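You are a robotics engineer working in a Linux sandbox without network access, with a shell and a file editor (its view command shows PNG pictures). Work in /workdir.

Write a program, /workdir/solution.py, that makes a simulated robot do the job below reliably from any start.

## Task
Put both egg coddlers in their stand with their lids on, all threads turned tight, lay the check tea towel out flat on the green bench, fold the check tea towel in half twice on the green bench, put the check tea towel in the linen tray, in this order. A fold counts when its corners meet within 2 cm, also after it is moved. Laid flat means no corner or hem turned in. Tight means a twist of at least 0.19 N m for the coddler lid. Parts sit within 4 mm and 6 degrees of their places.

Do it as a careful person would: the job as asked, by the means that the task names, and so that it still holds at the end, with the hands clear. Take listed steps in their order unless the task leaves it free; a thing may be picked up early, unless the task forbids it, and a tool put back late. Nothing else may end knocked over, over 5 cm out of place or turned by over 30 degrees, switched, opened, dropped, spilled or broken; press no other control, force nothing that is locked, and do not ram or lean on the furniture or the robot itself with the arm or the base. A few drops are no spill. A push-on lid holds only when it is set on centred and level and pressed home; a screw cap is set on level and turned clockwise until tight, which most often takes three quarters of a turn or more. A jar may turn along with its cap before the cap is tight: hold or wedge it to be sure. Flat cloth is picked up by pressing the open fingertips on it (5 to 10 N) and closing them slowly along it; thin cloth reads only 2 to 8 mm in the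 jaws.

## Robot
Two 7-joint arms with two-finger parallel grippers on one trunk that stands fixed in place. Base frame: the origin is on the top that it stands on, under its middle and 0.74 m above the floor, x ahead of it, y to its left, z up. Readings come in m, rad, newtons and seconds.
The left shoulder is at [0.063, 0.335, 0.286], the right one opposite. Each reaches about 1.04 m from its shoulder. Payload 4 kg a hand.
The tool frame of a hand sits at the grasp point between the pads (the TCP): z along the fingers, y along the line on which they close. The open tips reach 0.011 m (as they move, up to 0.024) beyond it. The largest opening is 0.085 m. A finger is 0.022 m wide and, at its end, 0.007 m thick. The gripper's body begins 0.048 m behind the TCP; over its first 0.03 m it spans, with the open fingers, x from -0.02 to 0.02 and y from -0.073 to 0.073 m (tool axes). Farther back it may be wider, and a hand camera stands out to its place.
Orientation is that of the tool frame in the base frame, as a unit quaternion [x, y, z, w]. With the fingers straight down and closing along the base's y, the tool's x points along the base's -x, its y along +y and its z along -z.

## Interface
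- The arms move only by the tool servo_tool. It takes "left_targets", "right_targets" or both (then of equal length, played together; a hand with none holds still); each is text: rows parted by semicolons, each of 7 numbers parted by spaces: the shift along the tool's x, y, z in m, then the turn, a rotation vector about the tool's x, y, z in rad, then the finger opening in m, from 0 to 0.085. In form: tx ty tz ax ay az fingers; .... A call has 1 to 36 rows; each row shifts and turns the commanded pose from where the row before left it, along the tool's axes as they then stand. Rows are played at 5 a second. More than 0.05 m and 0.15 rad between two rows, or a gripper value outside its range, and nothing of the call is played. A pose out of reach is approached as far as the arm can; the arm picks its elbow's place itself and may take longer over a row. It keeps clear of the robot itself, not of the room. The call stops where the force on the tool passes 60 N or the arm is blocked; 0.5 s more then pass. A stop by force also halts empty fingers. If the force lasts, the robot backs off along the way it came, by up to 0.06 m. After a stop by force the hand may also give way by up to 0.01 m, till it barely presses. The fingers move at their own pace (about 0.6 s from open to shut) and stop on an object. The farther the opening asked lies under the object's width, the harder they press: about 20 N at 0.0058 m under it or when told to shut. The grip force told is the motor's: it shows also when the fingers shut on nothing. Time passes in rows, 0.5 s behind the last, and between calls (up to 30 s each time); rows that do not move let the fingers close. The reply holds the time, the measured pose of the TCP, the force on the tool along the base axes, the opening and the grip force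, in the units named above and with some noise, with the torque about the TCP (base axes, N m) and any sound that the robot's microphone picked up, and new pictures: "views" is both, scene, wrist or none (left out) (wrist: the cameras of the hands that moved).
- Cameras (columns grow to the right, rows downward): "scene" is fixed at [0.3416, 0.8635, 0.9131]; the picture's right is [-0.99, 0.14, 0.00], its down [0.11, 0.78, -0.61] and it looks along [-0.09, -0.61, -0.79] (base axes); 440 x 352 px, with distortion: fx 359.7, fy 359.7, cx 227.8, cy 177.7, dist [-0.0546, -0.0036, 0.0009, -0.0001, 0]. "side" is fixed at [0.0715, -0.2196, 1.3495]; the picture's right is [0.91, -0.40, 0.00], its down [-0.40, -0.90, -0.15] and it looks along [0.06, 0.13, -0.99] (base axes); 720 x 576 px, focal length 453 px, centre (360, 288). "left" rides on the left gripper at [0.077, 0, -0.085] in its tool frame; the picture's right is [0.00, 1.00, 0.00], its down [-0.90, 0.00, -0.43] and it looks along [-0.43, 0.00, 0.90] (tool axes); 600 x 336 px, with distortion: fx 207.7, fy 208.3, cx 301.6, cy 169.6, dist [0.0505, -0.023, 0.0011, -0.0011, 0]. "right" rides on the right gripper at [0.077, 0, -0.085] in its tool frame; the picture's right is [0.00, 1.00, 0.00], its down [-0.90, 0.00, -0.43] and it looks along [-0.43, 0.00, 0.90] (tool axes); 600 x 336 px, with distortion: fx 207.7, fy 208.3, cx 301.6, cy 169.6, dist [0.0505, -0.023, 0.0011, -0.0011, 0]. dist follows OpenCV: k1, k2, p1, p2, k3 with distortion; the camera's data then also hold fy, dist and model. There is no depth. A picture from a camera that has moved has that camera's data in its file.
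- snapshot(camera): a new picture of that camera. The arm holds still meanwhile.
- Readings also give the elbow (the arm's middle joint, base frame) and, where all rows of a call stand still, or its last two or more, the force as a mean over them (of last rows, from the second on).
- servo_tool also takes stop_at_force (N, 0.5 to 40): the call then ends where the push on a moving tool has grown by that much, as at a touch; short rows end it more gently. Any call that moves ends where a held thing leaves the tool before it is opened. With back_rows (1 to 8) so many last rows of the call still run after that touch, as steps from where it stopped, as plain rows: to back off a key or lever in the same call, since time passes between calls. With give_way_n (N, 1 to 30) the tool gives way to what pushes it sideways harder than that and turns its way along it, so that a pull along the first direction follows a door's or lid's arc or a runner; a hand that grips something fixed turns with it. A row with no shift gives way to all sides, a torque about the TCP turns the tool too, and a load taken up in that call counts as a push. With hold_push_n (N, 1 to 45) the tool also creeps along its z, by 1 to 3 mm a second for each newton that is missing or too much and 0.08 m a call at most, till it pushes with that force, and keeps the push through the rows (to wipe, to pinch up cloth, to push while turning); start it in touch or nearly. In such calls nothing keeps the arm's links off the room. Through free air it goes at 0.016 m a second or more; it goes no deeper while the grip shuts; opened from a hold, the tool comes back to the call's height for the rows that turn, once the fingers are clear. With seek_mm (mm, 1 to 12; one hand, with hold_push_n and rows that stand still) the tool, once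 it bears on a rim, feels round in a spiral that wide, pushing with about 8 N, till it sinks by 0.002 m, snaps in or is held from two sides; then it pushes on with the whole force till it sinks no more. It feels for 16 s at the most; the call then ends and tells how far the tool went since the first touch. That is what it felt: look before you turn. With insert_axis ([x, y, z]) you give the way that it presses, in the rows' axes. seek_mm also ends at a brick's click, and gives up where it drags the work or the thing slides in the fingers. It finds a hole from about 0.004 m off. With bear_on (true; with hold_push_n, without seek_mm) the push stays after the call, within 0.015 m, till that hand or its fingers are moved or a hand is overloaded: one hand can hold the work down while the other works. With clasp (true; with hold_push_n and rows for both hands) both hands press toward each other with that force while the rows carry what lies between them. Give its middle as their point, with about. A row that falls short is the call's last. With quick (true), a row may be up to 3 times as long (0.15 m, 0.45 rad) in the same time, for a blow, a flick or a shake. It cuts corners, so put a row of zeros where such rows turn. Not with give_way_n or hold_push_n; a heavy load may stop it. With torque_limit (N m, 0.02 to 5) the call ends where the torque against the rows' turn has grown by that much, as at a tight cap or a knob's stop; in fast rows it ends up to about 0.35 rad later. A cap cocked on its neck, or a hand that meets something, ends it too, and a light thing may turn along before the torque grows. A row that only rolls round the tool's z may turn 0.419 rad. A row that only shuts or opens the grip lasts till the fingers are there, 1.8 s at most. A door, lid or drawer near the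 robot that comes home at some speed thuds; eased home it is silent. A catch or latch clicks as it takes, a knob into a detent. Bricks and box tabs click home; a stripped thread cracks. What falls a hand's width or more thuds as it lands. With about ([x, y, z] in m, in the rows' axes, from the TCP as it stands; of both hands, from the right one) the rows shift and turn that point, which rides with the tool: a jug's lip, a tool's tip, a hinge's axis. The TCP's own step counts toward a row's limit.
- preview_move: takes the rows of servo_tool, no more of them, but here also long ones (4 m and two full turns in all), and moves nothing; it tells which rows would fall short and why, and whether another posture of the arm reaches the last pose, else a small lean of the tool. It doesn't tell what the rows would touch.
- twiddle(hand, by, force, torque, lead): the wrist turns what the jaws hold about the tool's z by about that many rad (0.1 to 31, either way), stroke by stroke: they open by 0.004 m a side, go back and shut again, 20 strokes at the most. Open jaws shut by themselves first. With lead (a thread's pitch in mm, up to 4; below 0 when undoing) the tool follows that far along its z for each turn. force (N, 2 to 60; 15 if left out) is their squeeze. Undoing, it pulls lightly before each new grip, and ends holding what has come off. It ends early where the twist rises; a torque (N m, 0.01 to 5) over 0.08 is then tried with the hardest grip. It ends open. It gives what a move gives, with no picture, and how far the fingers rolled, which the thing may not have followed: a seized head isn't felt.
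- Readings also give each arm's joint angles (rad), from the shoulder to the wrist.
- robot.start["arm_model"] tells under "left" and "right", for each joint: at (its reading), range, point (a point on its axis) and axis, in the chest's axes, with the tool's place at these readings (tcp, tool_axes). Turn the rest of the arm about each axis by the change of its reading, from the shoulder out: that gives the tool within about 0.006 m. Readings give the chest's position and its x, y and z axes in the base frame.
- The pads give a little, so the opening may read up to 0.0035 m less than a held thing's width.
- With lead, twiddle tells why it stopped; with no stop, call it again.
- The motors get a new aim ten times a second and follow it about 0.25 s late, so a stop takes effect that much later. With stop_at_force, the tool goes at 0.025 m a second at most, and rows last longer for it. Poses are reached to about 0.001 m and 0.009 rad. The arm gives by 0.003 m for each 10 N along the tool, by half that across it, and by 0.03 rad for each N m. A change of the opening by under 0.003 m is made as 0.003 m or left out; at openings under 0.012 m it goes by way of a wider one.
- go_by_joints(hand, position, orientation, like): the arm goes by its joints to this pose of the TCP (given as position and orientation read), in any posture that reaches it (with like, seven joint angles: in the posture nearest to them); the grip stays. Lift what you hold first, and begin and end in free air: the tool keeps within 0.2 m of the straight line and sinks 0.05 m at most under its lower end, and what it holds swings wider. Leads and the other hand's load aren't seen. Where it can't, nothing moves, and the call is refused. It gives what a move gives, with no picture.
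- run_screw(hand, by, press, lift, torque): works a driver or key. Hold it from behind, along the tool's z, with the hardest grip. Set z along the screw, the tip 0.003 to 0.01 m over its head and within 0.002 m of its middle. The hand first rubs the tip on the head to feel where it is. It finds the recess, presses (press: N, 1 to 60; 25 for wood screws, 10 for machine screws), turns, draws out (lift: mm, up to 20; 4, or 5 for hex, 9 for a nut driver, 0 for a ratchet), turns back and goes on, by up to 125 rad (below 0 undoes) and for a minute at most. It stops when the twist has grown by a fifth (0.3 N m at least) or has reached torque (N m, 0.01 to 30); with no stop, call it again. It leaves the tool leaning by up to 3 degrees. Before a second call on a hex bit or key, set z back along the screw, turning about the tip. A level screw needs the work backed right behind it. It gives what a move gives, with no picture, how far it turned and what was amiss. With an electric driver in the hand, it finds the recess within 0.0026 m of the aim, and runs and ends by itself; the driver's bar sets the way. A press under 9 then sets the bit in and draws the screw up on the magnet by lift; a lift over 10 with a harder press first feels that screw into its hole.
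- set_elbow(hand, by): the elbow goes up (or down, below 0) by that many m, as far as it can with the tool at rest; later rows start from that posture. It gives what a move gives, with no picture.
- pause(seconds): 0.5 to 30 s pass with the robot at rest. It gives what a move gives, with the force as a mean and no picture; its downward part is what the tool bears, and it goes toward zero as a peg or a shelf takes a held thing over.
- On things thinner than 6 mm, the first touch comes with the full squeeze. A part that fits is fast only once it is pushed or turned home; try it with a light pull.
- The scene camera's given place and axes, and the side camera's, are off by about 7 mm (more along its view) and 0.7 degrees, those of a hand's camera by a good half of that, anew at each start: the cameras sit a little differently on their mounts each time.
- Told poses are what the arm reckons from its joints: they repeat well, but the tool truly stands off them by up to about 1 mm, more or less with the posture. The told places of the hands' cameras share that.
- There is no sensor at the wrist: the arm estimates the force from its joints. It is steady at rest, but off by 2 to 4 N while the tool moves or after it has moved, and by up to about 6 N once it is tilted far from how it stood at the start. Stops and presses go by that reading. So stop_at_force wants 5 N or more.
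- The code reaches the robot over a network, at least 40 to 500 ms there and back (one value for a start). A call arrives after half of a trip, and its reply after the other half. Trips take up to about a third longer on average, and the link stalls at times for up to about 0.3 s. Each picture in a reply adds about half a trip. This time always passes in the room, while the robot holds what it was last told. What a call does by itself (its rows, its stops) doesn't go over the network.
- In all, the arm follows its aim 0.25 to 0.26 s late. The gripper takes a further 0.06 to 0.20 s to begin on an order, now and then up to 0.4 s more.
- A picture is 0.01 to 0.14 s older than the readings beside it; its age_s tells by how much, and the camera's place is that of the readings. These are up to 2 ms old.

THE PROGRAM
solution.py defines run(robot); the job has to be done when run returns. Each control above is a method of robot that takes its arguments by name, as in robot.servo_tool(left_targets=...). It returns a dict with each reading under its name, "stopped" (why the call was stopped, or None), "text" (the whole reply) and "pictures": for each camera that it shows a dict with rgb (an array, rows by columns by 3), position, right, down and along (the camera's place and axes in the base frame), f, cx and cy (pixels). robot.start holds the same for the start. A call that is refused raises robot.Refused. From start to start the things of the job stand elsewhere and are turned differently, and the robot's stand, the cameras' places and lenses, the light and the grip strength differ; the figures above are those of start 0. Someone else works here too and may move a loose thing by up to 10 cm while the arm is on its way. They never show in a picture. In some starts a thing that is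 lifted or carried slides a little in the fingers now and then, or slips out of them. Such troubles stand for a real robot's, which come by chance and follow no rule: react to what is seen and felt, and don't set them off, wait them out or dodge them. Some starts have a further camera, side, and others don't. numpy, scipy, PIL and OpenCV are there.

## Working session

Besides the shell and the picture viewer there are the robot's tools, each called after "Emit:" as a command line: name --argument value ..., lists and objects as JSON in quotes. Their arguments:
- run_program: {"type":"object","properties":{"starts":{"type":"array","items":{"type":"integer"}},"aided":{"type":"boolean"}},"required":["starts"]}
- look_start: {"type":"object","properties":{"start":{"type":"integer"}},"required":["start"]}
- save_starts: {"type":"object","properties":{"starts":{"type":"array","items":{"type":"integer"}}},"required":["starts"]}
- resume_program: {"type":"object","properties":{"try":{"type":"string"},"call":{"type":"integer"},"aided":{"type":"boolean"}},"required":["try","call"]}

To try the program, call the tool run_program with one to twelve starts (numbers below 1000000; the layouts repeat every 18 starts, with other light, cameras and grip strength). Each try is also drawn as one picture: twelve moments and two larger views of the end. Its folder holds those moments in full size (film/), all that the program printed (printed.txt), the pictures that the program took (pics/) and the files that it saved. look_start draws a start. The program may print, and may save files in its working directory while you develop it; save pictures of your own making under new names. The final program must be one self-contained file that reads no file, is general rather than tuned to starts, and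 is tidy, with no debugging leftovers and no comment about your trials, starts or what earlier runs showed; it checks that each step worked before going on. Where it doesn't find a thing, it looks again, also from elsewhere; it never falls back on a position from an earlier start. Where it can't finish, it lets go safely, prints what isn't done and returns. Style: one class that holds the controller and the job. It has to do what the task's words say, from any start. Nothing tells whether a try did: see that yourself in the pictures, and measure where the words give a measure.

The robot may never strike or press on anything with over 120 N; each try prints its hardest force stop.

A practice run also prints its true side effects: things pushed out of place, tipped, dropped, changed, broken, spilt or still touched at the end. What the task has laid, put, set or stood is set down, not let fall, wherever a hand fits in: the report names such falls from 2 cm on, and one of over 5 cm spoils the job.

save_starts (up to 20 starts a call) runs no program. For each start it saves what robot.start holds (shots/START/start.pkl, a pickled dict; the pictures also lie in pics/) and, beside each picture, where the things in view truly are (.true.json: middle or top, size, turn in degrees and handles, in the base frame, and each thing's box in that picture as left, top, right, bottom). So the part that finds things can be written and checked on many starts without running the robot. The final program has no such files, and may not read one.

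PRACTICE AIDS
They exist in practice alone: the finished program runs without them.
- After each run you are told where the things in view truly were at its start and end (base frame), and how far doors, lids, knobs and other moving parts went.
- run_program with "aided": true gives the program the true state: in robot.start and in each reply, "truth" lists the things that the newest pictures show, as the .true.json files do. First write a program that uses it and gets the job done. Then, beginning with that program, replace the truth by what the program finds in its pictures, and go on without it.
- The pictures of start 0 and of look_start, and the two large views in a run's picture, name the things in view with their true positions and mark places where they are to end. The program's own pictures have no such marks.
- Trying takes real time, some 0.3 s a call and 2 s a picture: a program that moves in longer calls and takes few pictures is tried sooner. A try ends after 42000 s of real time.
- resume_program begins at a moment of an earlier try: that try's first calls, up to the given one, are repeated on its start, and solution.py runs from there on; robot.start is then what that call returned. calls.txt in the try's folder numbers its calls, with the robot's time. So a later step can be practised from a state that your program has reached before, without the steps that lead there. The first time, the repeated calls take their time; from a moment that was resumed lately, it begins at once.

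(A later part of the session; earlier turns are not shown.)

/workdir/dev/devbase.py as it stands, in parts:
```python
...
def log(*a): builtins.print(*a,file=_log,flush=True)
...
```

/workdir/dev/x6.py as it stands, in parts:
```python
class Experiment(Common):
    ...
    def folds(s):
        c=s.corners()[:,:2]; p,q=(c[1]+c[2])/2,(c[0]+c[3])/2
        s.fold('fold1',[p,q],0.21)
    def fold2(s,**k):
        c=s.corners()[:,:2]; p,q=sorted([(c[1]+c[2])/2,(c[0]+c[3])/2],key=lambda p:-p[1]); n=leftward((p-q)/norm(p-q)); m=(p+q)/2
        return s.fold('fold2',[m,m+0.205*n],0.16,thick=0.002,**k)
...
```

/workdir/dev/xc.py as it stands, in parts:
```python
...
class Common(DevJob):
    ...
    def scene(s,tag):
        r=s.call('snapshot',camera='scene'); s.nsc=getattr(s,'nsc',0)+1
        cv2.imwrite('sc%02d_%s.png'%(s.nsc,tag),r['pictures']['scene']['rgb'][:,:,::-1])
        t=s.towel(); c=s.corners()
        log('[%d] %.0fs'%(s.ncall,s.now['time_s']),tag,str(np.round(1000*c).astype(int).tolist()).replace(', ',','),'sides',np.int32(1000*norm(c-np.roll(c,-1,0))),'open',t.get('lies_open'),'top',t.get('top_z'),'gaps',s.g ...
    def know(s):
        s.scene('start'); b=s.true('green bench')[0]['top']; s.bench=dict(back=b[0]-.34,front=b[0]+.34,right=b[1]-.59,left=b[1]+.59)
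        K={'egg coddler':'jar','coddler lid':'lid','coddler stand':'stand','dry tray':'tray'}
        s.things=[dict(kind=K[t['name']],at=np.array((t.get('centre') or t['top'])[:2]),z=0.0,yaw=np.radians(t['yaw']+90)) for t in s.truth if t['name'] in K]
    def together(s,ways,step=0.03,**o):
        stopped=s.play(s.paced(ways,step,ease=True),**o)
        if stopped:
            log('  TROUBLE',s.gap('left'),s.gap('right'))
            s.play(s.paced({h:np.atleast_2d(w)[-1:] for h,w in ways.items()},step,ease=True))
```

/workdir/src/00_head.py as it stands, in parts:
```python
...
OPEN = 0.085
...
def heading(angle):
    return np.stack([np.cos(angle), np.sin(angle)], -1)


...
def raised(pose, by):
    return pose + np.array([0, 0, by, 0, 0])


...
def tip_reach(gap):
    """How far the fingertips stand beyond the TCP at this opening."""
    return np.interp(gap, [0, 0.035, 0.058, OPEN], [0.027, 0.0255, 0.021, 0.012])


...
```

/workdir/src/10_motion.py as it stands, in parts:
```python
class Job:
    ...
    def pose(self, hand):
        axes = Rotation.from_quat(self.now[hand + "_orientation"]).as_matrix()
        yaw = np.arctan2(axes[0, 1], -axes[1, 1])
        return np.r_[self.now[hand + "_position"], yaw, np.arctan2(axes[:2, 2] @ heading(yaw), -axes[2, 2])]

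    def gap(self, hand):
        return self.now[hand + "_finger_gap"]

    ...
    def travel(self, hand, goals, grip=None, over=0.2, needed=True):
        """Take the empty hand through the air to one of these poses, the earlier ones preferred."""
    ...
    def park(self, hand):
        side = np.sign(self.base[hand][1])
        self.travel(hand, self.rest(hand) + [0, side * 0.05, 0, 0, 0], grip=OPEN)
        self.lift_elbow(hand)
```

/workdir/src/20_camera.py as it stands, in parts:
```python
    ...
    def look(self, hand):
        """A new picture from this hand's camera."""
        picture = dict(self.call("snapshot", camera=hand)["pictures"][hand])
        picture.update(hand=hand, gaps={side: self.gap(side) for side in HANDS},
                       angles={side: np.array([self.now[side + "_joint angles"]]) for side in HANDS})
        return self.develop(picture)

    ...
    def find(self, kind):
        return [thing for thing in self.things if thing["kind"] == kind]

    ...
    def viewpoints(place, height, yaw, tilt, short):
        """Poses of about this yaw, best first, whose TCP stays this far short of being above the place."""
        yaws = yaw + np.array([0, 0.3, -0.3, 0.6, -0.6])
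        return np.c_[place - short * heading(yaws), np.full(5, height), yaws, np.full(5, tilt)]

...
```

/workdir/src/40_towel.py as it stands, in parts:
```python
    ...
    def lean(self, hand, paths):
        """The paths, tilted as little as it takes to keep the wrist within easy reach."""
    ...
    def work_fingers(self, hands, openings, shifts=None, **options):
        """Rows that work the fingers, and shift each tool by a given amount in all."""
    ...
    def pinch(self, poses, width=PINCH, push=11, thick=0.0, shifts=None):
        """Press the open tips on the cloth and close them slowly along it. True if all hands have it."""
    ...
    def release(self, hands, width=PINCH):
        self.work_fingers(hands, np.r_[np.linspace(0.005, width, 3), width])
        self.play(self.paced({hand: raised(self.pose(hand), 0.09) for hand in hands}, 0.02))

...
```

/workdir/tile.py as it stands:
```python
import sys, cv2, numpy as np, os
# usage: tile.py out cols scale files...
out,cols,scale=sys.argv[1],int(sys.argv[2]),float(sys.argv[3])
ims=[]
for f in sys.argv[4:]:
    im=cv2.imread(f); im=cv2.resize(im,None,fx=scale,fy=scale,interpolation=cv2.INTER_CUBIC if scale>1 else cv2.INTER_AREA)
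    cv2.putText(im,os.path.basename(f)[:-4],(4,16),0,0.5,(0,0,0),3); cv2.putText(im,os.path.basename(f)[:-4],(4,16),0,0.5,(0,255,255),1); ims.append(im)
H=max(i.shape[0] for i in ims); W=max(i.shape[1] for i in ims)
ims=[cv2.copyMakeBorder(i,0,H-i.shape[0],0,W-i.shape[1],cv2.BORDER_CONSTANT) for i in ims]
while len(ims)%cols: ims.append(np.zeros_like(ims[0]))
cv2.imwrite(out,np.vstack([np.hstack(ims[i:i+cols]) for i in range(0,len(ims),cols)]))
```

View /workdir/view/a.png

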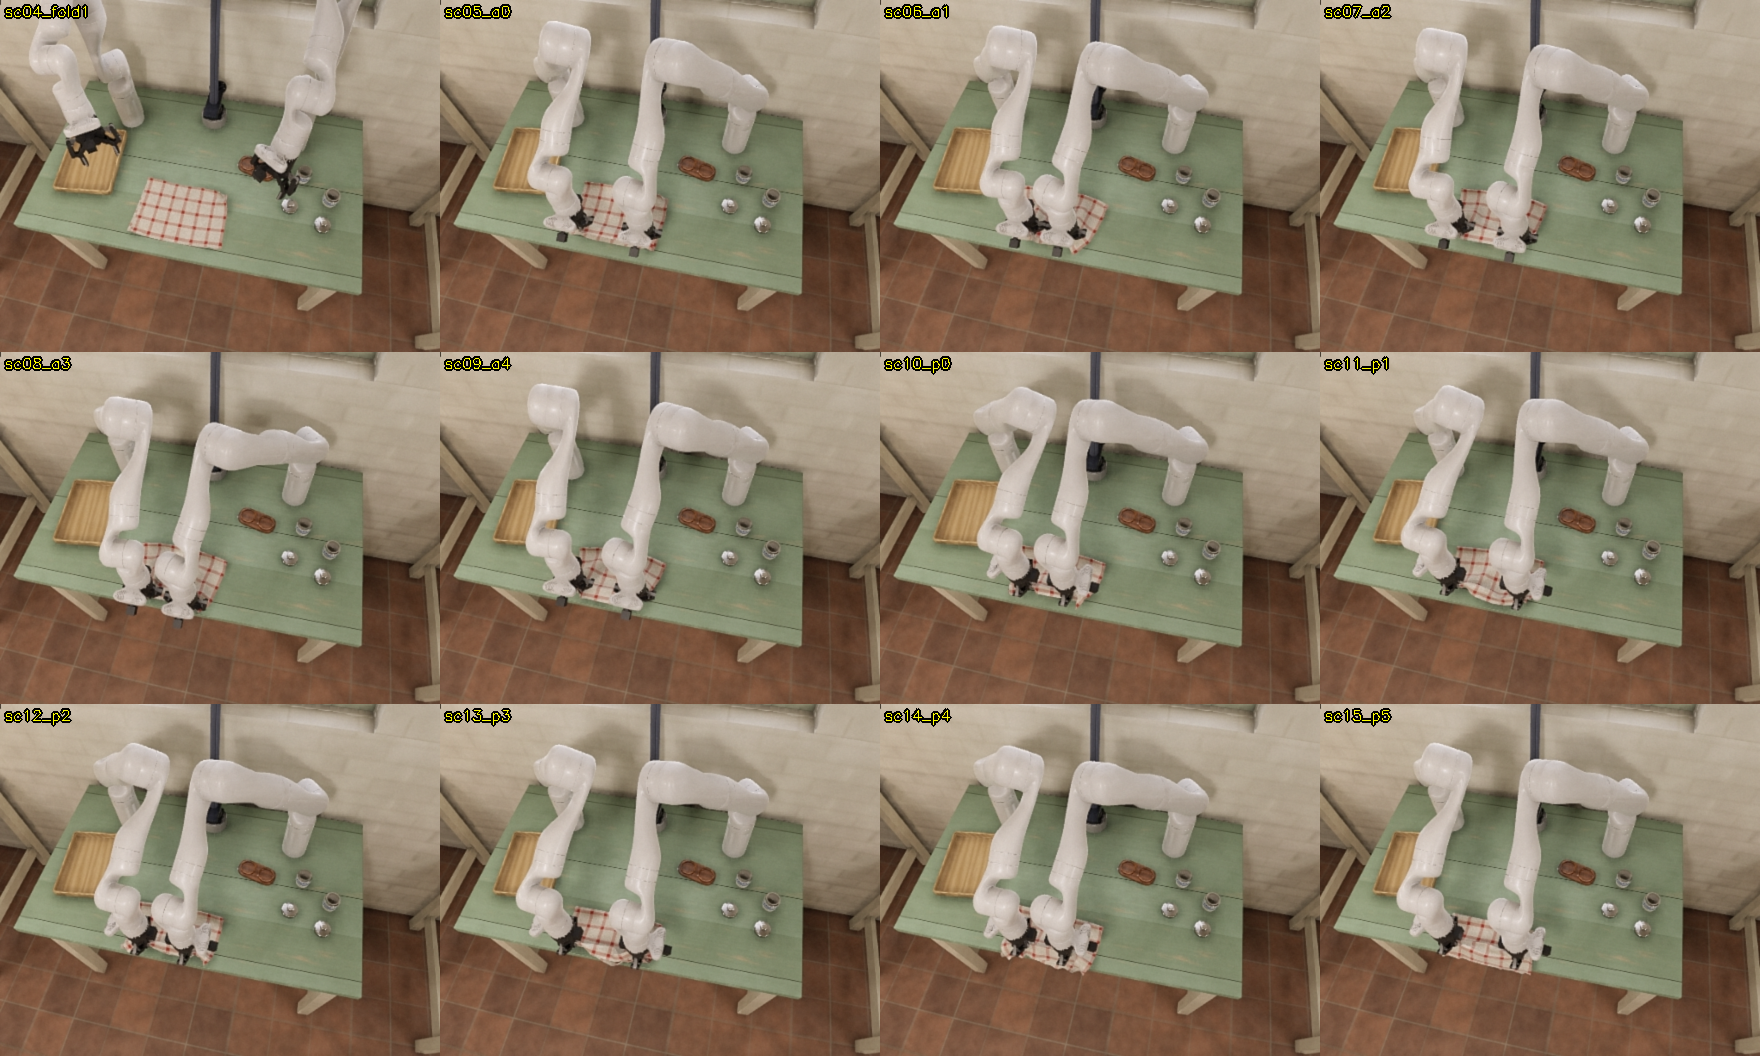

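```bash
cd /workdir
cat > dev/x9.py <<'E'

class Experiment(Experiment):
    def side_look(s,tag,x):
        s.travel('right',np.r_[x,s.lane-0.2,0.1,np.pi/2,0.45]+np.array([[0,0,0,0,0],[0,0,0.04,0,-0.2],[0,0,0.08,0,-0.3]]),grip=OPEN,needed=False); s.look('right',tag)
    def edge_pinch(s,x,tag):
        p=np.r_[x+0.012-0.03,s.lane,tip_reach(0.06),-np.pi/2,0]
        ok=s.pinch({'right':p},width=0.06,thick=0.004,shifts={'right':np.array([0.03,0,0])}); log('  pad pinch',tag,s.gap('right'),s.pose('right'))
        return s.pose('right')
    def main(s):
        s.know(); s.lane=-0.03; F=s.bench['front']
        s.folds(); s.fold2(width=0.055,push=12)
        x=F-0.03-0.16; s.park('left'); s.side_look('lip',x)
        p=s.edge_pinch(x,'bench'); P=lambda x,z:np.r_[x,s.lane,z,-np.pi/2,0]
        s.together({'right':np.array([raised(p,0.05),P(x+0.06,0.21)])}); s.scene('hang1')
        s.together({'right':np.array([P(F+0.04,0.21),P(F+0.03,0.1),P(F-0.02,0.075),P(x+0.03,0.055),P(x,0.047),P(x,0.036)])}); s.scene('down1')
        s.work_fingers(['right'],[0.01,0.02,0.02]); s.together({'right':np.array([P(x-0.045,0.034),P(x-0.055,0.1)])},0.015)
        s.side_look('wiped',x); s.scene('wiped')
        p=s.edge_pinch(x,'tray')
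        t=s.find('tray')[0]; ty=t['yaw']-np.pi*round(t['yaw']/np.pi); w=heading(ty+np.pi/2)
        T=lambda y,z:np.r_[t['at']+y*w,z,ty,0]
        way=s.lean('right',np.array([raised(p,0.06),raised(p,0.19),T(0.2,0.21),T(0.14,0.12)]))
        s.together({'right':way}); s.scene('pad_hang')
        s.together({'right':s.lean('right',np.array([T(0.06,0.08),T(-0.04,0.065),T(-0.058,0.055),T(-0.058,0.042)]))}); s.scene('pad_down')
        s.release(['right'],0.025); s.travel('right',s.viewpoints(t['at'],0.22,0,0.3,0.0),grip=OPEN); s.look('right','tray'); s.scene('tray')
E
./build.sh dev/devbase.py dev/model.py dev/xc.py dev/x6.py dev/x9.py; cat dev/t6.py; cat dev/fake.py; cat src/20_camera.py
```

```text
exec(open('/workdir/dev/fake.py').read())
f=Fake(15); j=Experiment(f); f.job=j
C=[np.array([[.14,-.18,0],[.14,.11,0],[.56,.138,0],[.555,-.174,0]])]
Fake.snapshot=lambda s,camera:{}
j.scene=lambda t:None; j.look=lambda *a:None; j.corners=lambda:C[0]
op=j.op
def op2(tag,*a,**k):
    r=op(tag,*a,**k); print(tag,f.t)
    if tag=='side': C[0]=np.array([[.26,.055,0],[.55,.055,0],[.5,-.2,0],[.25,-.2,0]])
    if tag=='flat': C[0]=np.array([[.14,-.2,0],[.14,.115,0],[.56,.115,0],[.56,-.2,0]])
    if tag=='fold1': C[0]=np.array([[.54,-.2,0],[.54,.115,0],[.54,.115,0],[.54,-.2,0]])
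    return r
j.op=op2
for h in HANDS: j.unwind(h,j.rest(h))
try: j.main()
except Exception as e: print(e)
for w in WHY: builtins.print(w)
"""Kinematic stand-in for the robot, to test planning offline."""
import sys,pickle,json,os,time
sys.path.insert(0,'/workdir/dev')
from layouts import layout
os.makedirs('/tmp/fake',exist_ok=True); os.chdir('/tmp/fake')
exec(open('/workdir/solution.py').read())
class Fake:
    class Refused(Exception): pass
    def __init__(s,n):
        s.start=pickle.load(open(f'/workdir/shots/{n}/start.pkl','rb'))
        s.start['truth']=[dict(t,name=k) for k,v in layout(n).items() for t in v]
        s.job=None; s.t=0
    def state(s,h,q,gap):
        P,A,tcp,R=s.job.chain(h,q[None])
        return {h+'_position':tcp[0].tolist(),h+'_orientation':Rotation.from_matrix(R[0]).as_quat().tolist(),h+'_joint angles':q.tolist(),h+'_finger_gap':gap,'stopped':None,'time_s':s.t}
    def servo_tool(s,**kw):
        out={}
        for h in HANDS:
            if h+'_targets' not in kw: continue
            rows=np.array([r.split() for r in kw[h+'_targets'].split(';')],float); assert len(rows)<=36
            p=np.array(s.job.now[h+'_position']); R=Rotation.from_quat(s.job.now[h+'_orientation']); path=[]
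            for r in rows:
                assert norm(r[:3])<=0.05 and (norm(r[3:6])<=0.15 or (norm(r[:5])<1e-6 and abs(r[5])<0.419)),r
                p=p+R.apply(r[:3]); R=R*Rotation.from_rotvec(r[3:6]); a=R.as_matrix(); yaw=np.arctan2(a[0,1],-a[1,1])
                path.append(np.r_[p,yaw,np.arctan2(a[:2,2]@heading(yaw),-a[2,2])])
            q=s.job.follow(h,np.array(path)[None])[0][0,-1]
            g=rows[-1,6] or getattr(s.job,'expect',0.002)
            out.update(s.state(h,q,g))
        s.t+=len(rows)*0.2+0.8; out['time_s']=s.t
        return out
    def go_by_joints(s,hand,position,orientation,like):
        a=Rotation.from_quat(orientation).as_matrix(); yaw=np.arctan2(a[0,1],-a[1,1])
        p=np.r_[position,yaw,np.arctan2(a[:2,2]@heading(yaw),-a[2,2])]; s.t+=9
        return s.state(hand,s.job.follow(hand,np.tile(p,(1,8,1)),np.array(like))[0][0,-1],s.job.gap(hand))
    def set_elbow(s,hand,by):
        q=np.array(s.job.now[hand+'_joint angles']); p=s.job.pose(hand); s.t+=3
        for _ in range(30):
            c=np.tile(q,(3,1)); c[:,2]+=[-0.1,0,0.1]; c=s.job.follow(hand,np.tile(p,(3,1,1)),c)[0][:,-1]
            q=c[np.argmax(s.job.chain(hand,c)[0][:,3,2])]
        return s.state(hand,q,s.job.gap(hand))
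    def snapshot(s,camera): s.t+=0.5; return {'pictures':{camera:{}}}
import inspect,re,textwrap
_src=open('/workdir/solution.py').read(); _a=_src.index('    def slack('); _b=_src.index('    def routes(')
NAMES=['joint','elbow','miss','fixed','own','wall','bench','things','other']; WHY=[]
def _why(hand,rooms,course):
    names=NAMES if len(rooms)==9 else NAMES[:7]+NAMES[8:]
    out=[]
    for i in range(rooms.shape[1]):
        k,t=np.unravel_index(np.argmin(rooms[:,i]),rooms[:,i].shape); out.append('%s@%d/%d %.3f'%(names[k],t,rooms.shape[2],rooms[k,i,t])+(str(course[i,t].round(1)) if k==0 else ''))
    WHY.append((hand,out))
exec(textwrap.dedent(_src[_a:_b]).replace('    return np.min(rooms, axis=(0, 2))','    _why(hand,rooms,course); return np.min(rooms, axis=(0, 2))')); Job.slack=slack
    # ------------------------------------------------------------------ cameras

    def look(self, hand):
        """A new picture from this hand's camera."""
        picture = dict(self.call("snapshot", camera=hand)["pictures"][hand])
        picture.update(hand=hand, gaps={side: self.gap(side) for side in HANDS},
                       angles={side: np.array([self.now[side + "_joint angles"]]) for side in HANDS})
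        return self.develop(picture)

    def develop(self, picture):
        """Add to a picture where the robot does not hide the view, and its colours against the bench's."""
        rgb = picture["rgb"].astype(np.float32)
        height, width = rgb.shape[:2]
        coarse = np.stack(np.meshgrid(np.arange(1.5, width, 4), np.arange(1.5, height, 4)), -1)
        origin, rays = self.rays(picture, coarse)
        balls = [self.arm_balls(side, picture["angles"][side], picture["gaps"][side])[0] for side in HANDS]
        for x, y, radius, top in MAST + tuple((*self.base[side], 0.05, 0.3) for side in HANDS):
            balls.append([(x, y, z, radius + 0.006) for z in np.arange(0.02, min(top, 0.6), radius * 0.8)])
        balls = np.vstack(balls)
        offsets = balls[:, :3] - origin
        reach = norm(offsets) ** 2 - (balls[:, 3] + 0.003) ** 2
        hidden = (rays @ offsets[reach > 0.001].T > np.sqrt(reach[reach > 0.001])).any(-1)
        hidden = np.uint8(cv2.resize(np.float32(hidden), (width, height)) > 0.2)
        dark = np.uint8(cv2.blur(rgb.max(-1), (3, 3)) < 0.45 * np.percentile(rgb[..., 1], 75))
        hidden = cv2.dilate(hidden | dark & cv2.dilate(hidden, np.ones((41, 41))), np.ones((5, 5))) > 0
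        level = np.log(cv2.GaussianBlur(rgb, (0, 0), 0.6) + 8)
        tint = level[..., ::2] - level[..., 1:2]
        clear = tint[~hidden][::5]
        green = np.median(clear[clear @ (0.6, 0.4) < np.percentile(clear @ (0.6, 0.4), 12)], axis=0)
        for _ in range(3):
            green = np.median(clear[norm(clear - green) < 0.09], axis=0)
        tint -= green
        pale, warm = tint @ np.float32([0.6, 0.8]), tint @ np.float32([0.8, -0.6])
        picture.update(seen=np.float32(~hidden), light=level[..., 1], pale=pale, warm=warm,
                       grey=np.clip(pale / 0.2, 0, 1) * np.clip((0.4 - warm) / 0.2, 0, 1),
                       brown=np.clip(warm / 0.7, 0, 1), tan=np.clip((warm - 0.5 * pale) / 0.3, 0, 1))
        return picture

    def camera(self, picture):
        """The camera's place and axes, with the error of its mount taken out."""
        axes = np.array([picture["right"], picture["down"], picture["along"]]).T
        mount = self.mount[picture["hand"]]
        return picture["position"] + axes @ mount[:3], axes @ Rotation.from_rotvec(mount[3:]).as_matrix()

    def project(self, picture, points):
        """Pixels of points in the base frame; far outside the picture for what it cannot show."""
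        origin, axes = self.camera(picture)
        local = (points - origin) @ axes
        x, y = np.moveaxis(local[..., :2] / np.maximum(local[..., 2:], 1e-3), -1, 0)
        k1, k2, p1, p2, k3 = picture.get("dist", [0] * 5)
        r2 = x * x + y * y
        bulge = 1 + r2 * (k1 + r2 * (k2 + r2 * k3))
        u = picture["cx"] + picture["f"] * (x * bulge + 2 * p1 * x * y + p2 * (r2 + 2 * x * x))
        v = picture["cy"] + picture.get("fy", picture["f"]) * (y * bulge + p1 * (r2 + 2 * y * y) + 2 * p2 * x * y)
        return np.where(r2[..., None] < 2.6, np.stack([u, v], -1), -99).astype(np.float32)

    def rays(self, picture, pixels):
        """The camera's place, and the unit directions in which these pixels look."""
        lens = np.array([[picture["f"], 0, picture["cx"]], [0, picture.get("fy", picture["f"]), picture["cy"]],
                         [0, 0, 1]])
        flat = cv2.undistortPoints(np.float64(pixels).reshape(-1, 1, 2), lens, np.float64(picture.get("dist", [0] * 5)))
        origin, axes = self.camera(picture)
        rays = np.c_[flat[:, 0], np.ones(len(flat))] @ axes.T
        return origin, (rays / norm(rays)[:, None]).reshape(pixels.shape[:-1] + (3,))

    def from_above(self, picture, places, z, *layers):
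        """Whether each of a grid of places at height z is in view, and the named layers there."""
        pixels = self.project(picture, np.dstack([places, np.full(places.shape[:2], z)]))
        return [sample(picture["seen"], pixels) > 0.99] + [sample(picture[layer], pixels) for layer in layers]

    def calibrate(self, pictures):
        """Find the error of a hand camera's mount from marks that several of its pictures show."""
        hand, cell, half, play = pictures[0]["hand"], 0.0015, 9, 12
        places = grid(0.1, 0.56, -0.4, 0.6, cell)
        views = [self.from_above(picture, places, 0.012, "light", "warm", "pale") for picture in pictures]
        whole = [cv2.erode(np.uint8(view[0]), np.ones((2 * half + 7,) * 2)) for view in views]
        views = [np.dstack(view[1:]) for view in views]
        on_bench, tracks = self.inside_bench(places) > 0.02, []
        for first, view in enumerate(views):
            matt = cv2.dilate(np.uint8((view[..., 1] > 0.12) & (view[..., 2] > 0.17) & on_bench), np.ones((9, 9)))
            marks = cv2.goodFeaturesToTrack(view[..., 0].copy(), 60, 0.02, 7, mask=whole[first] & matt, blockSize=5)
            for column, row in np.int32([] if marks is None else marks[:, 0]):
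                patch = view[row - half:row + half + 1, column - half:column + half + 1]
                track = np.full((len(views), 2), np.nan)
                for index, other in enumerate(views):
                    reach = half + play
                    if min(row, column) < reach or not whole[index][row, column]:
                        continue
                    window = other[row - reach:row + reach + 1, column - reach:column + reach + 1]
                    match = cv2.matchTemplate(window, patch, cv2.TM_CCOEFF_NORMED)
                    spot, score = summit(match)
                    if score > 0.8:
                        place = np.r_[places[row, column] + (spot - play) * cell, 0.012]
                        track[index] = self.project(pictures[index], place)
                if np.isfinite(track[:, 0]).sum() > 1:
                    tracks.append(track)
        if len(tracks) < 20:
            raise RuntimeError(f"the {hand} camera shows too few marks to be calibrated")
        found = np.isfinite(tracks)[..., :1]
        tracks = np.where(found, tracks, 100.0)
        spread = np.repeat([0.003, 0.005], 3)

        def misfit(mount):
            self.mount[hand] = mount * spread
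            origins, rays = zip(*(self.rays(picture, tracks[:, index]) for index, picture in enumerate(pictures)))
            origins, rays = np.array(origins), np.stack(rays, 1)
            across = (np.eye(3) - rays[..., None] * rays[..., None, :]) * found[..., None]
            points = np.linalg.solve(across.sum(1), (across @ origins[..., None]).sum(1))[:, None, :, 0]
            misses = (across @ (points - origins)[..., None])[..., 0] / norm(points - origins)[..., None]
            misses = misses[found[..., 0]].ravel() / 0.002
            return np.r_[np.sign(misses) * np.sqrt(np.log1p(misses ** 2)), 2 * mount]

        self.mount[hand] = optimize.least_squares(misfit, np.zeros(6)).x * spread

    @staticmethod
    def points(thing):
        return Rotation.from_rotvec([0, 0, thing["yaw"]]).apply(SHAPES[thing["kind"]]) + [*thing["at"], thing["z"]]

    def contrast(self, picture, thing, state, offset):
        """How sharply the picture changes from thing to bench at each seen point of its outline."""
        pixels = self.project(picture, self.points(dict(thing, at=state[:2], yaw=state[2])))
        if pixels.min() == -99:
            return np.zeros(0)
        hull = cv2.convexHull(pixels)[:, 0]
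        hull = np.vstack([hull, hull[:1]])
        along = np.r_[0, np.cumsum(norm(np.diff(hull, axis=0)))]
        rim = np.stack([np.interp(np.arange(72) / 72 * along[-1], along, line) for line in hull.T], -1)
        out = (np.roll(rim, -1, 0) - np.roll(rim, 1, 0))[:, ::-1] * [1, -1]
        sides = np.float32(rim + np.array([-offset, offset])[:, None, None] * out / (norm(out)[:, None] + 1e-9))
        inside, outside = sample(picture[LOOKS[thing["kind"]][0]], sides)
        return (inside - outside)[sample(picture["seen"], sides).min(0) > 0.99]

    def fit(self, thing, pictures, reach=0.006):
        """Move a thing's outline to where it fits the pictures best. Returns how well it does, up to 1."""
        free = 3 if thing["kind"] in ("stand", "tray") else 2
        state = np.r_[thing["at"], thing["yaw"]]
        scale = np.array([1, 1, 12])[:free]

        def edges(values, offset):
            return np.concatenate([self.contrast(picture, thing, np.r_[values, state[free:]], offset)
                                   for picture in pictures])

        for offset, step in ((4, reach), (1.6, 0.002)):
            simplex = state[:free] + np.vstack([np.zeros(free), step * np.diag(scale)])
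            state[:free] = optimize.minimize(lambda values: -np.sum(edges(values, offset)), state[:free],
                                             method="Nelder-Mead",
                                             options=dict(initial_simplex=simplex, xatol=1e-4, fatol=1)).x
        thing.update(at=state[:2].copy(), yaw=state[2])
        found = edges(state[:free], 2.5)
        return found.sum() / max(len(found), 50)

    # ------------------------------------------------------------------ finding things

    def mosaic(self, pictures, places, z, layer):
        """The mean of a layer over the pictures that show each place, and how many do."""
        seen, values = np.array([self.from_above(picture, places, z, layer) for picture in pictures]).swapaxes(0, 1)
        return (seen * values).sum(0) / np.maximum(seen.sum(0), 1), seen.sum(0)

    def measure_bench(self, pictures):
        places = grid(0.26, 0.7, -0.8, 0.9, CELL)
        pale, count = self.mosaic(pictures, places, 0, "pale")
        bare = (np.hypot(pale, self.mosaic(pictures, places, 0, "warm")[0]) < 0.11) & (count > 0)
        bare = ndimage.binary_opening(bare, np.ones((9, 9)))
        front, ys = places[bare.sum(1) > 60, 0, 0].max() - 0.007, places[0, bare.any(0), 1]
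        self.bench = {"back": front - BENCH_DEPTH, "front": front, "right": ys.min() + 0.008, "left": ys.max() - 0.008}

    def inside_bench(self, places):
        """How far these places lie inside the bench's edges."""
        x, y = places[..., 0], places[..., 1]
        return np.min([x - self.bench["back"], self.bench["front"] - x,
                       y - self.bench["right"], self.bench["left"] - y], axis=0)

    def search(self, kind, pictures, most):
        """Up to this many things of a kind that the pictures may show, each with its score."""
        places = grid(-0.3, 0.7, -0.8, 0.9, CELL)
        layer, z = LOOKS[kind]
        evidence = np.float32(self.mosaic(pictures, places, z, layer)[0] * (self.inside_bench(places) > 0.005))
        yaws = np.arange(0, np.pi, np.pi / 24) if kind in ("stand", "tray") else [0.0]
        half = int(norm(SHAPES[kind][:, :2]).max() / CELL) + 6
        responses = []
        for yaw in yaws:
            inside = np.zeros((2 * half + 1,) * 2, np.uint8)
            outline = self.points(dict(kind=kind, at=(0, 0), z=0, yaw=yaw))[:, 1::-1] / CELL + half
            cv2.fillConvexPoly(inside, cv2.convexHull(np.int32(outline.round())), 1)
            ring = cv2.dilate(inside, np.ones((9, 9))) - cv2.dilate(inside, np.ones((3, 3)))
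            responses.append(cv2.filter2D(evidence, -1, inside / inside.sum() - ring / ring.sum()))
        response, best_yaw = np.max(responses, axis=0), np.argmax(responses, axis=0)
        found = []
        while len(found) < most and response.max() > 0.12:
            index = np.unravel_index(np.argmax(response), response.shape)
            response[norm(places - places[index]) < 0.04] = 0
            thing = dict(kind=kind, at=places[index], z=0.0, yaw=yaws[best_yaw[index]])
            if kind in ("jar", "coddler") and any(norm(thing["at"] - well) < 0.02 for well in self.wells()):
                thing["z"] = WELL_FLOOR
            self.fit(thing, pictures)
            thing["score"] = self.likeness(thing, pictures)
            found.append(thing)
        return found

    def likeness(self, thing, pictures):
        """High where the outline shows nearly all round. A dark middle is a jar's mouth, and no lid."""
        state = np.r_[thing["at"], thing["yaw"]]
        edges = np.concatenate([self.contrast(picture, thing, state, 2.5) for picture in pictures])
        if len(edges) < 20:
            return 0.0
        score = (edges.mean() + np.percentile(edges, 25)) / 2 * min(1, len(edges) / 72)
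        if thing["kind"] in ("lid", "coddler"):
            top = body((0.012, BULK[thing["kind"]][0][1]), (0.055, 0)).reshape(2, -1, 3) + [*thing["at"], thing["z"]]
            shades = []
            for picture in pictures:
                pixels = self.project(picture, top)
                if sample(picture["seen"], pixels).mean() > 0.85:
                    shades.append(np.diff(np.median(sample(picture["light"], pixels), axis=1))[0])
            score -= 0.5 * max(0, np.mean(shades or [0]) - 0.3)
        return score

    def cloth_map(self, pictures, places):
        """Where the towel lies: the largest pale patch with red marks on it."""
        pale, warm = (self.mosaic(pictures, places, 0.008, layer)[0] for layer in ("pale", "warm"))
        patches = ndimage.binary_opening((pale > 0.08) & (warm < pale + 0.12) & (self.inside_bench(places) > 0.005),
                                         iterations=round(0.012 / (places[1, 0, 0] - places[0, 0, 0])))
        return ndimage.binary_fill_holes(largest(patches, (pale > 0.15) & (warm > 0.08)))

    def sort_out(self, pictures):
        """Tell from the pictures where the stand, the tray, the towel and the coddlers' parts are."""
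        places = grid(-0.3, 0.7, -0.8, 0.9, CELL)
        cloth = self.cloth_map(pictures, places)
        self.cloth = places[::2, ::2][cloth[::2, ::2]]
        self.things = self.settled + [thing for kind in ("tray", "stand")[:1 if self.settled else 2]
                                      for thing in self.search(kind, pictures, 1) if thing["score"] > 0.15]
        guesses = [thing for kind in ("jar", "lid", "coddler") for thing in self.search(kind, pictures, 7)]
        small = []
        for thing in sorted(guesses, key=lambda thing: -thing["score"]):
            if thing["score"] > 0.18 and all(norm(thing["at"] - one["at"]) > 0.045 for one in small + self.settled):
                small.append(thing)
        self.things += [thing for thing in small if thing["kind"] != "lid"][:2 - len(self.find("coddler"))]
        self.things += [thing for thing in small if thing["kind"] == "lid"][:len(self.find("jar"))]

    def find(self, kind):
        return [thing for thing in self.things if thing["kind"] == kind]

    def wells(self):
        return [stand["at"] + side * WELL * heading(stand["yaw"]) for stand in self.find("stand") for side in (-1, 1)]

    def all_found(self):
        closed = len(self.find("coddler"))
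        return ([len(self.find(kind)) for kind in ("stand", "tray", "jar", "lid")] == [1, 1, 2 - closed, 2 - closed]
                and len(self.cloth) > 0)

    def view_from(self, hand, poses):
        """Pictures from those of the poses that the hand can get to."""
        pictures = []
        for pose in poses:
            if self.travel(hand, np.array(pose, float), needed=False):
                pictures.append(self.look(hand))
        return pictures

    def get_ready(self):
        """Bring both arms into their working posture, and calibrate their cameras on the towel."""
        self.overview = []
        for hand in reversed(HANDS):
            self.unwind(hand, self.rest(hand))
            self.overview.append(self.look(hand))
        self.measure_bench(self.overview)
        places = grid(-0.3, 0.7, -0.8, 0.9, CELL)
        cloth = self.cloth_map(self.overview, places)
        middle = places[cloth].mean(0) if cloth.any() else np.array([0.3, 0.0])
        for hand, first in zip(reversed(HANDS), self.overview):
            outward = bearing(middle - self.base[hand])
            pictures = [first]
            for turn, tilt, aside in ((-1.5, 0.45, 0.03), (0, -0.1, -0.02), (1.5, 0.45, 0.03), (0, 0.7, 0.12)):
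                if self.travel(hand, self.viewpoints(middle, 0.2, outward + turn, tilt, aside), needed=False):
                    pictures.append(self.look(hand))
            self.calibrate(pictures)
            if hand == "right":
                self.park(hand)

    @staticmethod
    def viewpoints(place, height, yaw, tilt, short):
        """Poses of about this yaw, best first, whose TCP stays this far short of being above the place."""
        yaws = yaw + np.array([0, 0.3, -0.3, 0.6, -0.6])
        return np.c_[place - short * heading(yaws), np.full(5, height), yaws, np.full(5, tilt)]

    def survey(self):
        """Find everything on the bench, from more and more sides till nothing is missing."""
        self.park("right")
        pictures = [self.look("right")]
        for poses in SURVEY:
            pictures += self.view_from("left", poses)
            self.measure_bench(pictures + self.overview)
            self.sort_out(pictures)
            if self.all_found():
                return
        raise RuntimeError("some of the things cannot be found")

    def locate(self, thing, picture, held=None):
        """Sharpen a thing's place from a close picture. It has to be where it was thought to be."""
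        hidden = np.zeros(picture["seen"].shape, np.uint8)
        for other in self.things + [held]:
            if other and other["kind"] in BULK and norm(other["at"] - thing["at"]) > 0.02:
                hull = cv2.convexHull(self.project(picture, self.points(other)))
                if hull.min() > -99 and not (self.taken and other is self.taken[0]):
                    cv2.fillConvexPoly(hidden, np.int32(hull), 1)
        picture["seen"] *= 1 - cv2.dilate(hidden, np.ones((9, 9)))
        seen = dict(thing)
        if self.fit(seen, [picture]) < 0.15 or norm(seen["at"] - thing["at"]) > 0.012:
            self.settled = [] if thing["kind"] == "stand" else self.settled
            raise RuntimeError(f"the {thing['kind']} is not where it was")
        thing.update(seen)
```

```bash
cd /workdir && timeout 300 python3 dev/t6.py 2>&1 | cut -c1-200 | tail -30
```

```text
fold1 49.99999999999999
fold2 82.39999999999998
('left', ['bench@0/33 0.023', 'bench@0/33 0.023', 'bench@0/33 0.023', 'bench@0/33 0.023'])
('right', ['bench@0/33 0.023', 'bench@0/33 0.023', 'bench@0/33 0.023', 'bench@0/33 0.023'])
('right', ['joint@21/22 0.043[ 0.4  0.5 -0.2  2.2  0.2  0.5  0.8]'])
('left', ['other@21/22 0.031'])
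('right', ['other@0/22 0.033'])
('left', ['joint@16/22 0.048[ 0.  -0.  -0.1  2.1 -0.2  0.8  0.6]'])
('left', ['other@12/33 0.004', 'other@6/33 -0.056', 'other@4/33 0.015', 'other@29/33 0.004'])
('right', ['joint@12/33 -0.086[-0.   1.3 -1.8  0.9  1.5  1.9  3.8]', 'other@6/33 -0.056', 'joint@12/33 -0.086[-0.   1.3 -1.8  0.9  1.5  1.9  3.8]', 'other@29/33 0.004'])
('right', ['joint@0/22 0.048[ 0.  -0.  -0.1  2.1 -0.2  0.8  0.6]'])
('left', ['other@21/22 0.006'])
('right', ['other@1/22 0.006'])
('left', ['joint@19/22 0.047[ 0.4 -0.   0.3  2.1 -0.2  0.8  0.6]'])
('left', ['joint@0/22 0.047[ 0.4 -0.   0.3  2.1 -0.2  0.8  0.6]'])
('right', ['joint@21/22 0.039[-0.5  0.5 -0.6  2.2 -0.3  0.5  1.9]', 'joint@21/22 0.047[-0.4  0.4 -0.6  2.1 -0.   0.6  1.4]', 'joint@0/22 0.050[-0.5 -0.  -0.6  2.1 -0.2  0.8  0.6]'])
('right', ['joint@5/22 0.025[-0.1  0.3 -0.3  2.3 -0.4  0.3  1.1]'])
('right', ['joint@13/22 0.033[ 0.7  0.1  0.5  2.3 -0.5  0.6  1.1]', 'joint@21/22 0.044[ 0.4  0.3  0.4  2.2 -0.6  0.8  2. ]', 'miss@12/22 0.050'])
('right', ['fixed@16/22 -0.019'])
('right', ['miss@16/22 0.050'])
('right', ['wall@16/22 0.011', 'joint@16/22 0.017[-0.4 -0.2  0.2  2.4 -0.3  0.8  1.1]', 'wall@16/22 0.004', 'joint@16/22 0.023[-0.5 -0.1  0.2  2.3 -0.3  0.9  1.5]', 'wall@16/22 0.008'])
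```

Emit:
resume_program --try "015_start87" --call 92 --aided true

```text
start 87: the program ran to its end; ended at 399 s after 61 calls; force stops 0; side effects: none; picture: runs/019_start87/film.png
truly, at the start (base frame, m): coddler stand middle [0.201, 0.205, 0.01], turned -16.0 degrees; egg coddler middle [0.208, 0.376, 0.029], turned -99.0 degrees; egg coddler middle [0.284, 0.479, 0.029], turned -91.0 degrees; coddler lid middle [0.332, 0.342, 0.018], turned -147.0 degrees; coddler lid middle [0.381, 0.459, 0.018], turned 8.0 degrees; check tea towel middle [0.324, -0.034, 0.02], its own corners [[0.315, 0.077, 0.012], [0.246, 0.032, 0.001], [0.254, -0.006, 0.001], [0.437, -0.108, 0.001]], 23% lying open; green bench top [0.235, 0.0, 0.0], turned 90.0 degrees; dry tray top [0.287, -0.413, 0.006], turned 97.0 degrees
truly, at the end (base frame, m): coddler stand middle [0.201, 0.205, 0.01], turned -16.0 degrees; egg coddler middle [0.208, 0.376, 0.029], turned -99.0 degrees; egg coddler middle [0.284, 0.479, 0.029], turned -91.0 degrees; coddler lid middle [0.332, 0.342, 0.018], turned -147.0 degrees; coddler lid middle [0.381, 0.459, 0.018], turned 8.0 degrees; check tea towel middle [0.298, -0.34, 0.019], its own corners [[0.373, -0.179, 0.004], [0.297, -0.166, 0.001], [0.188, -0.324, 0.022], [0.249, -0.339, 0.024]], 31% lying open; green bench top [0.235, 0.0, 0.0], turned 90.0 degrees; dry tray top [0.287, -0.413, 0.006], turned 97.0 degrees; linen tray middle [0.287, -0.413, 0.015], turned 97.0 degrees
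```

```bash
cd /workdir && cat runs/019_start87/log.txt | cut -c1-240; python3 tile.py view/a.png 4 1.0 runs/019_start87/sc0[4-9]*.png runs/019_start87/sc1*.png; ls runs/019_start87/pics | tail -30
```

```text
[1] 248s start [[139,-181,9],[139,110,1],[560,138,1],[555,-174,19]] sides [291 421 312 416] open 0.93 top 0.019 gaps 0.0853 0.0853
    room [0.0234 0.0234 0.0234 0.0234] twist [3.3329 2.5097 4.3525 3.5293]
  pinch fold1 {} 0.006 0.0025 [array([ 0.3505,  0.101 ,  0.0257, -1.5779, -0.    ]), array([ 0.3472, -0.1553,  0.0255,  1.5637,  0.0014])]
[7] 269s fold1_hang [[634,-190,28],[626,123,30],[619,143,51],[653,-163,34]] sides [313  29 308  33] open 0.09 top 0.246 gaps 0.0025 0.0025
[9] 275s fold1_down [[527,-193,1],[527,124,1],[525,136,1],[527,-177,16]] sides [317  12 313  21] open 0.48 top 0.023 gaps 0.0025 0.0025
[16] 284s fold1 [[527,-193,1],[527,124,1],[526,136,1],[527,-177,16]] sides [317  12 313  21] open 0.5 top 0.021 gaps 0.0853 0.0853
    room [-0.0857 -0.056  -0.0857  0.0043] twist [6.2423 3.5253 5.7901 3.073 ]
  pinch fold2 {'thick': 0.002, 'width': 0.055, 'push': 12} 0.0115 0.004 [array([ 0.5073, -0.0297,  0.0266,  0.006 ,  0.006 ]), array([ 0.3459, -0.0273,  0.0267, -0.006 ,  0.002 ])]
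[22] 304s fold2_hang [[579,-116,1],[563,-3,1],[607,75,37],[647,52,59]] sides [114  96  51 190] open 0.14 top 0.196 gaps 0.0025 0.004
[24] 309s fold2_down [[605,-108,5],[587,-24,1],[509,84,1],[492,65,15]] sides [ 86 133  29 206] open 0.31 top 0.036 gaps 0.0027 0.004
[31] 327s fold2 [[606,-109,4],[587,-25,1],[509,84,1],[492,65,15]] sides [ 86 134  29 208] open 0.34 top 0.038 gaps 0.0853 0.0853
  pad pinch bench 0.0095 [ 0.3967 -0.0289  0.0259 -1.568  -0.0057]
[41] 351s hang1 [[592,-118,3],[593,-32,1],[415,9,7],[474,19,55]] sides [ 86 182  76 188] open 0.17 top 0.202 gaps 0.0853 0.0092
[43] 357s down1 [[566,-101,5],[552,-17,1],[543,8,1],[512,2,48]] sides [ 85  26  56 123] open 0.2 top 0.062 gaps 0.0853 0.0092
[48] 369s wiped [[566,-101,5],[552,-17,1],[543,12,1],[507,9,45]] sides [ 85  30  56 131] open 0.21 top 0.061 gaps 0.0853 0.0853
  pad pinch tray 0.0032 [ 0.3965 -0.0294  0.0261 -1.5694 -0.0014]
[54] 390s pad_hang [[445,-121,5],[389,-59,1],[189,-259,1],[234,-169,24]] sides [ 83 282 103 217] open 0.25 top 0.108 gaps 0.0853 0.0027
[56] 393s pad_down [[373,-178,4],[297,-165,1],[188,-324,22],[248,-343,22]] sides [ 77 193  62 207] open 0.31 top 0.055 gaps 0.0853 0.0027
[61] 398s tray [[373,-179,4],[297,-166,1],[188,-324,22],[249,-339,24]] sides [ 77 193  62 203] open 0.31 top 0.051 gaps 0.0853 0.0853
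140_scene.json
140_scene.png
147_scene.json
147_scene.png
149_scene.json
149_scene.png
155_left.json
155_left.png
156_right.json
156_right.png
157_scene.json
157_scene.png
160_right.json
160_right.png
168_scene.json
168_scene.png
170_scene.json
170_scene.png
174_right.json
174_right.png
175_scene.json
175_scene.png
182_scene.json
182_scene.png
184_scene.json
184_scene.png
188_right.json
188_right.png
189_scene.json
189_scene.png
```

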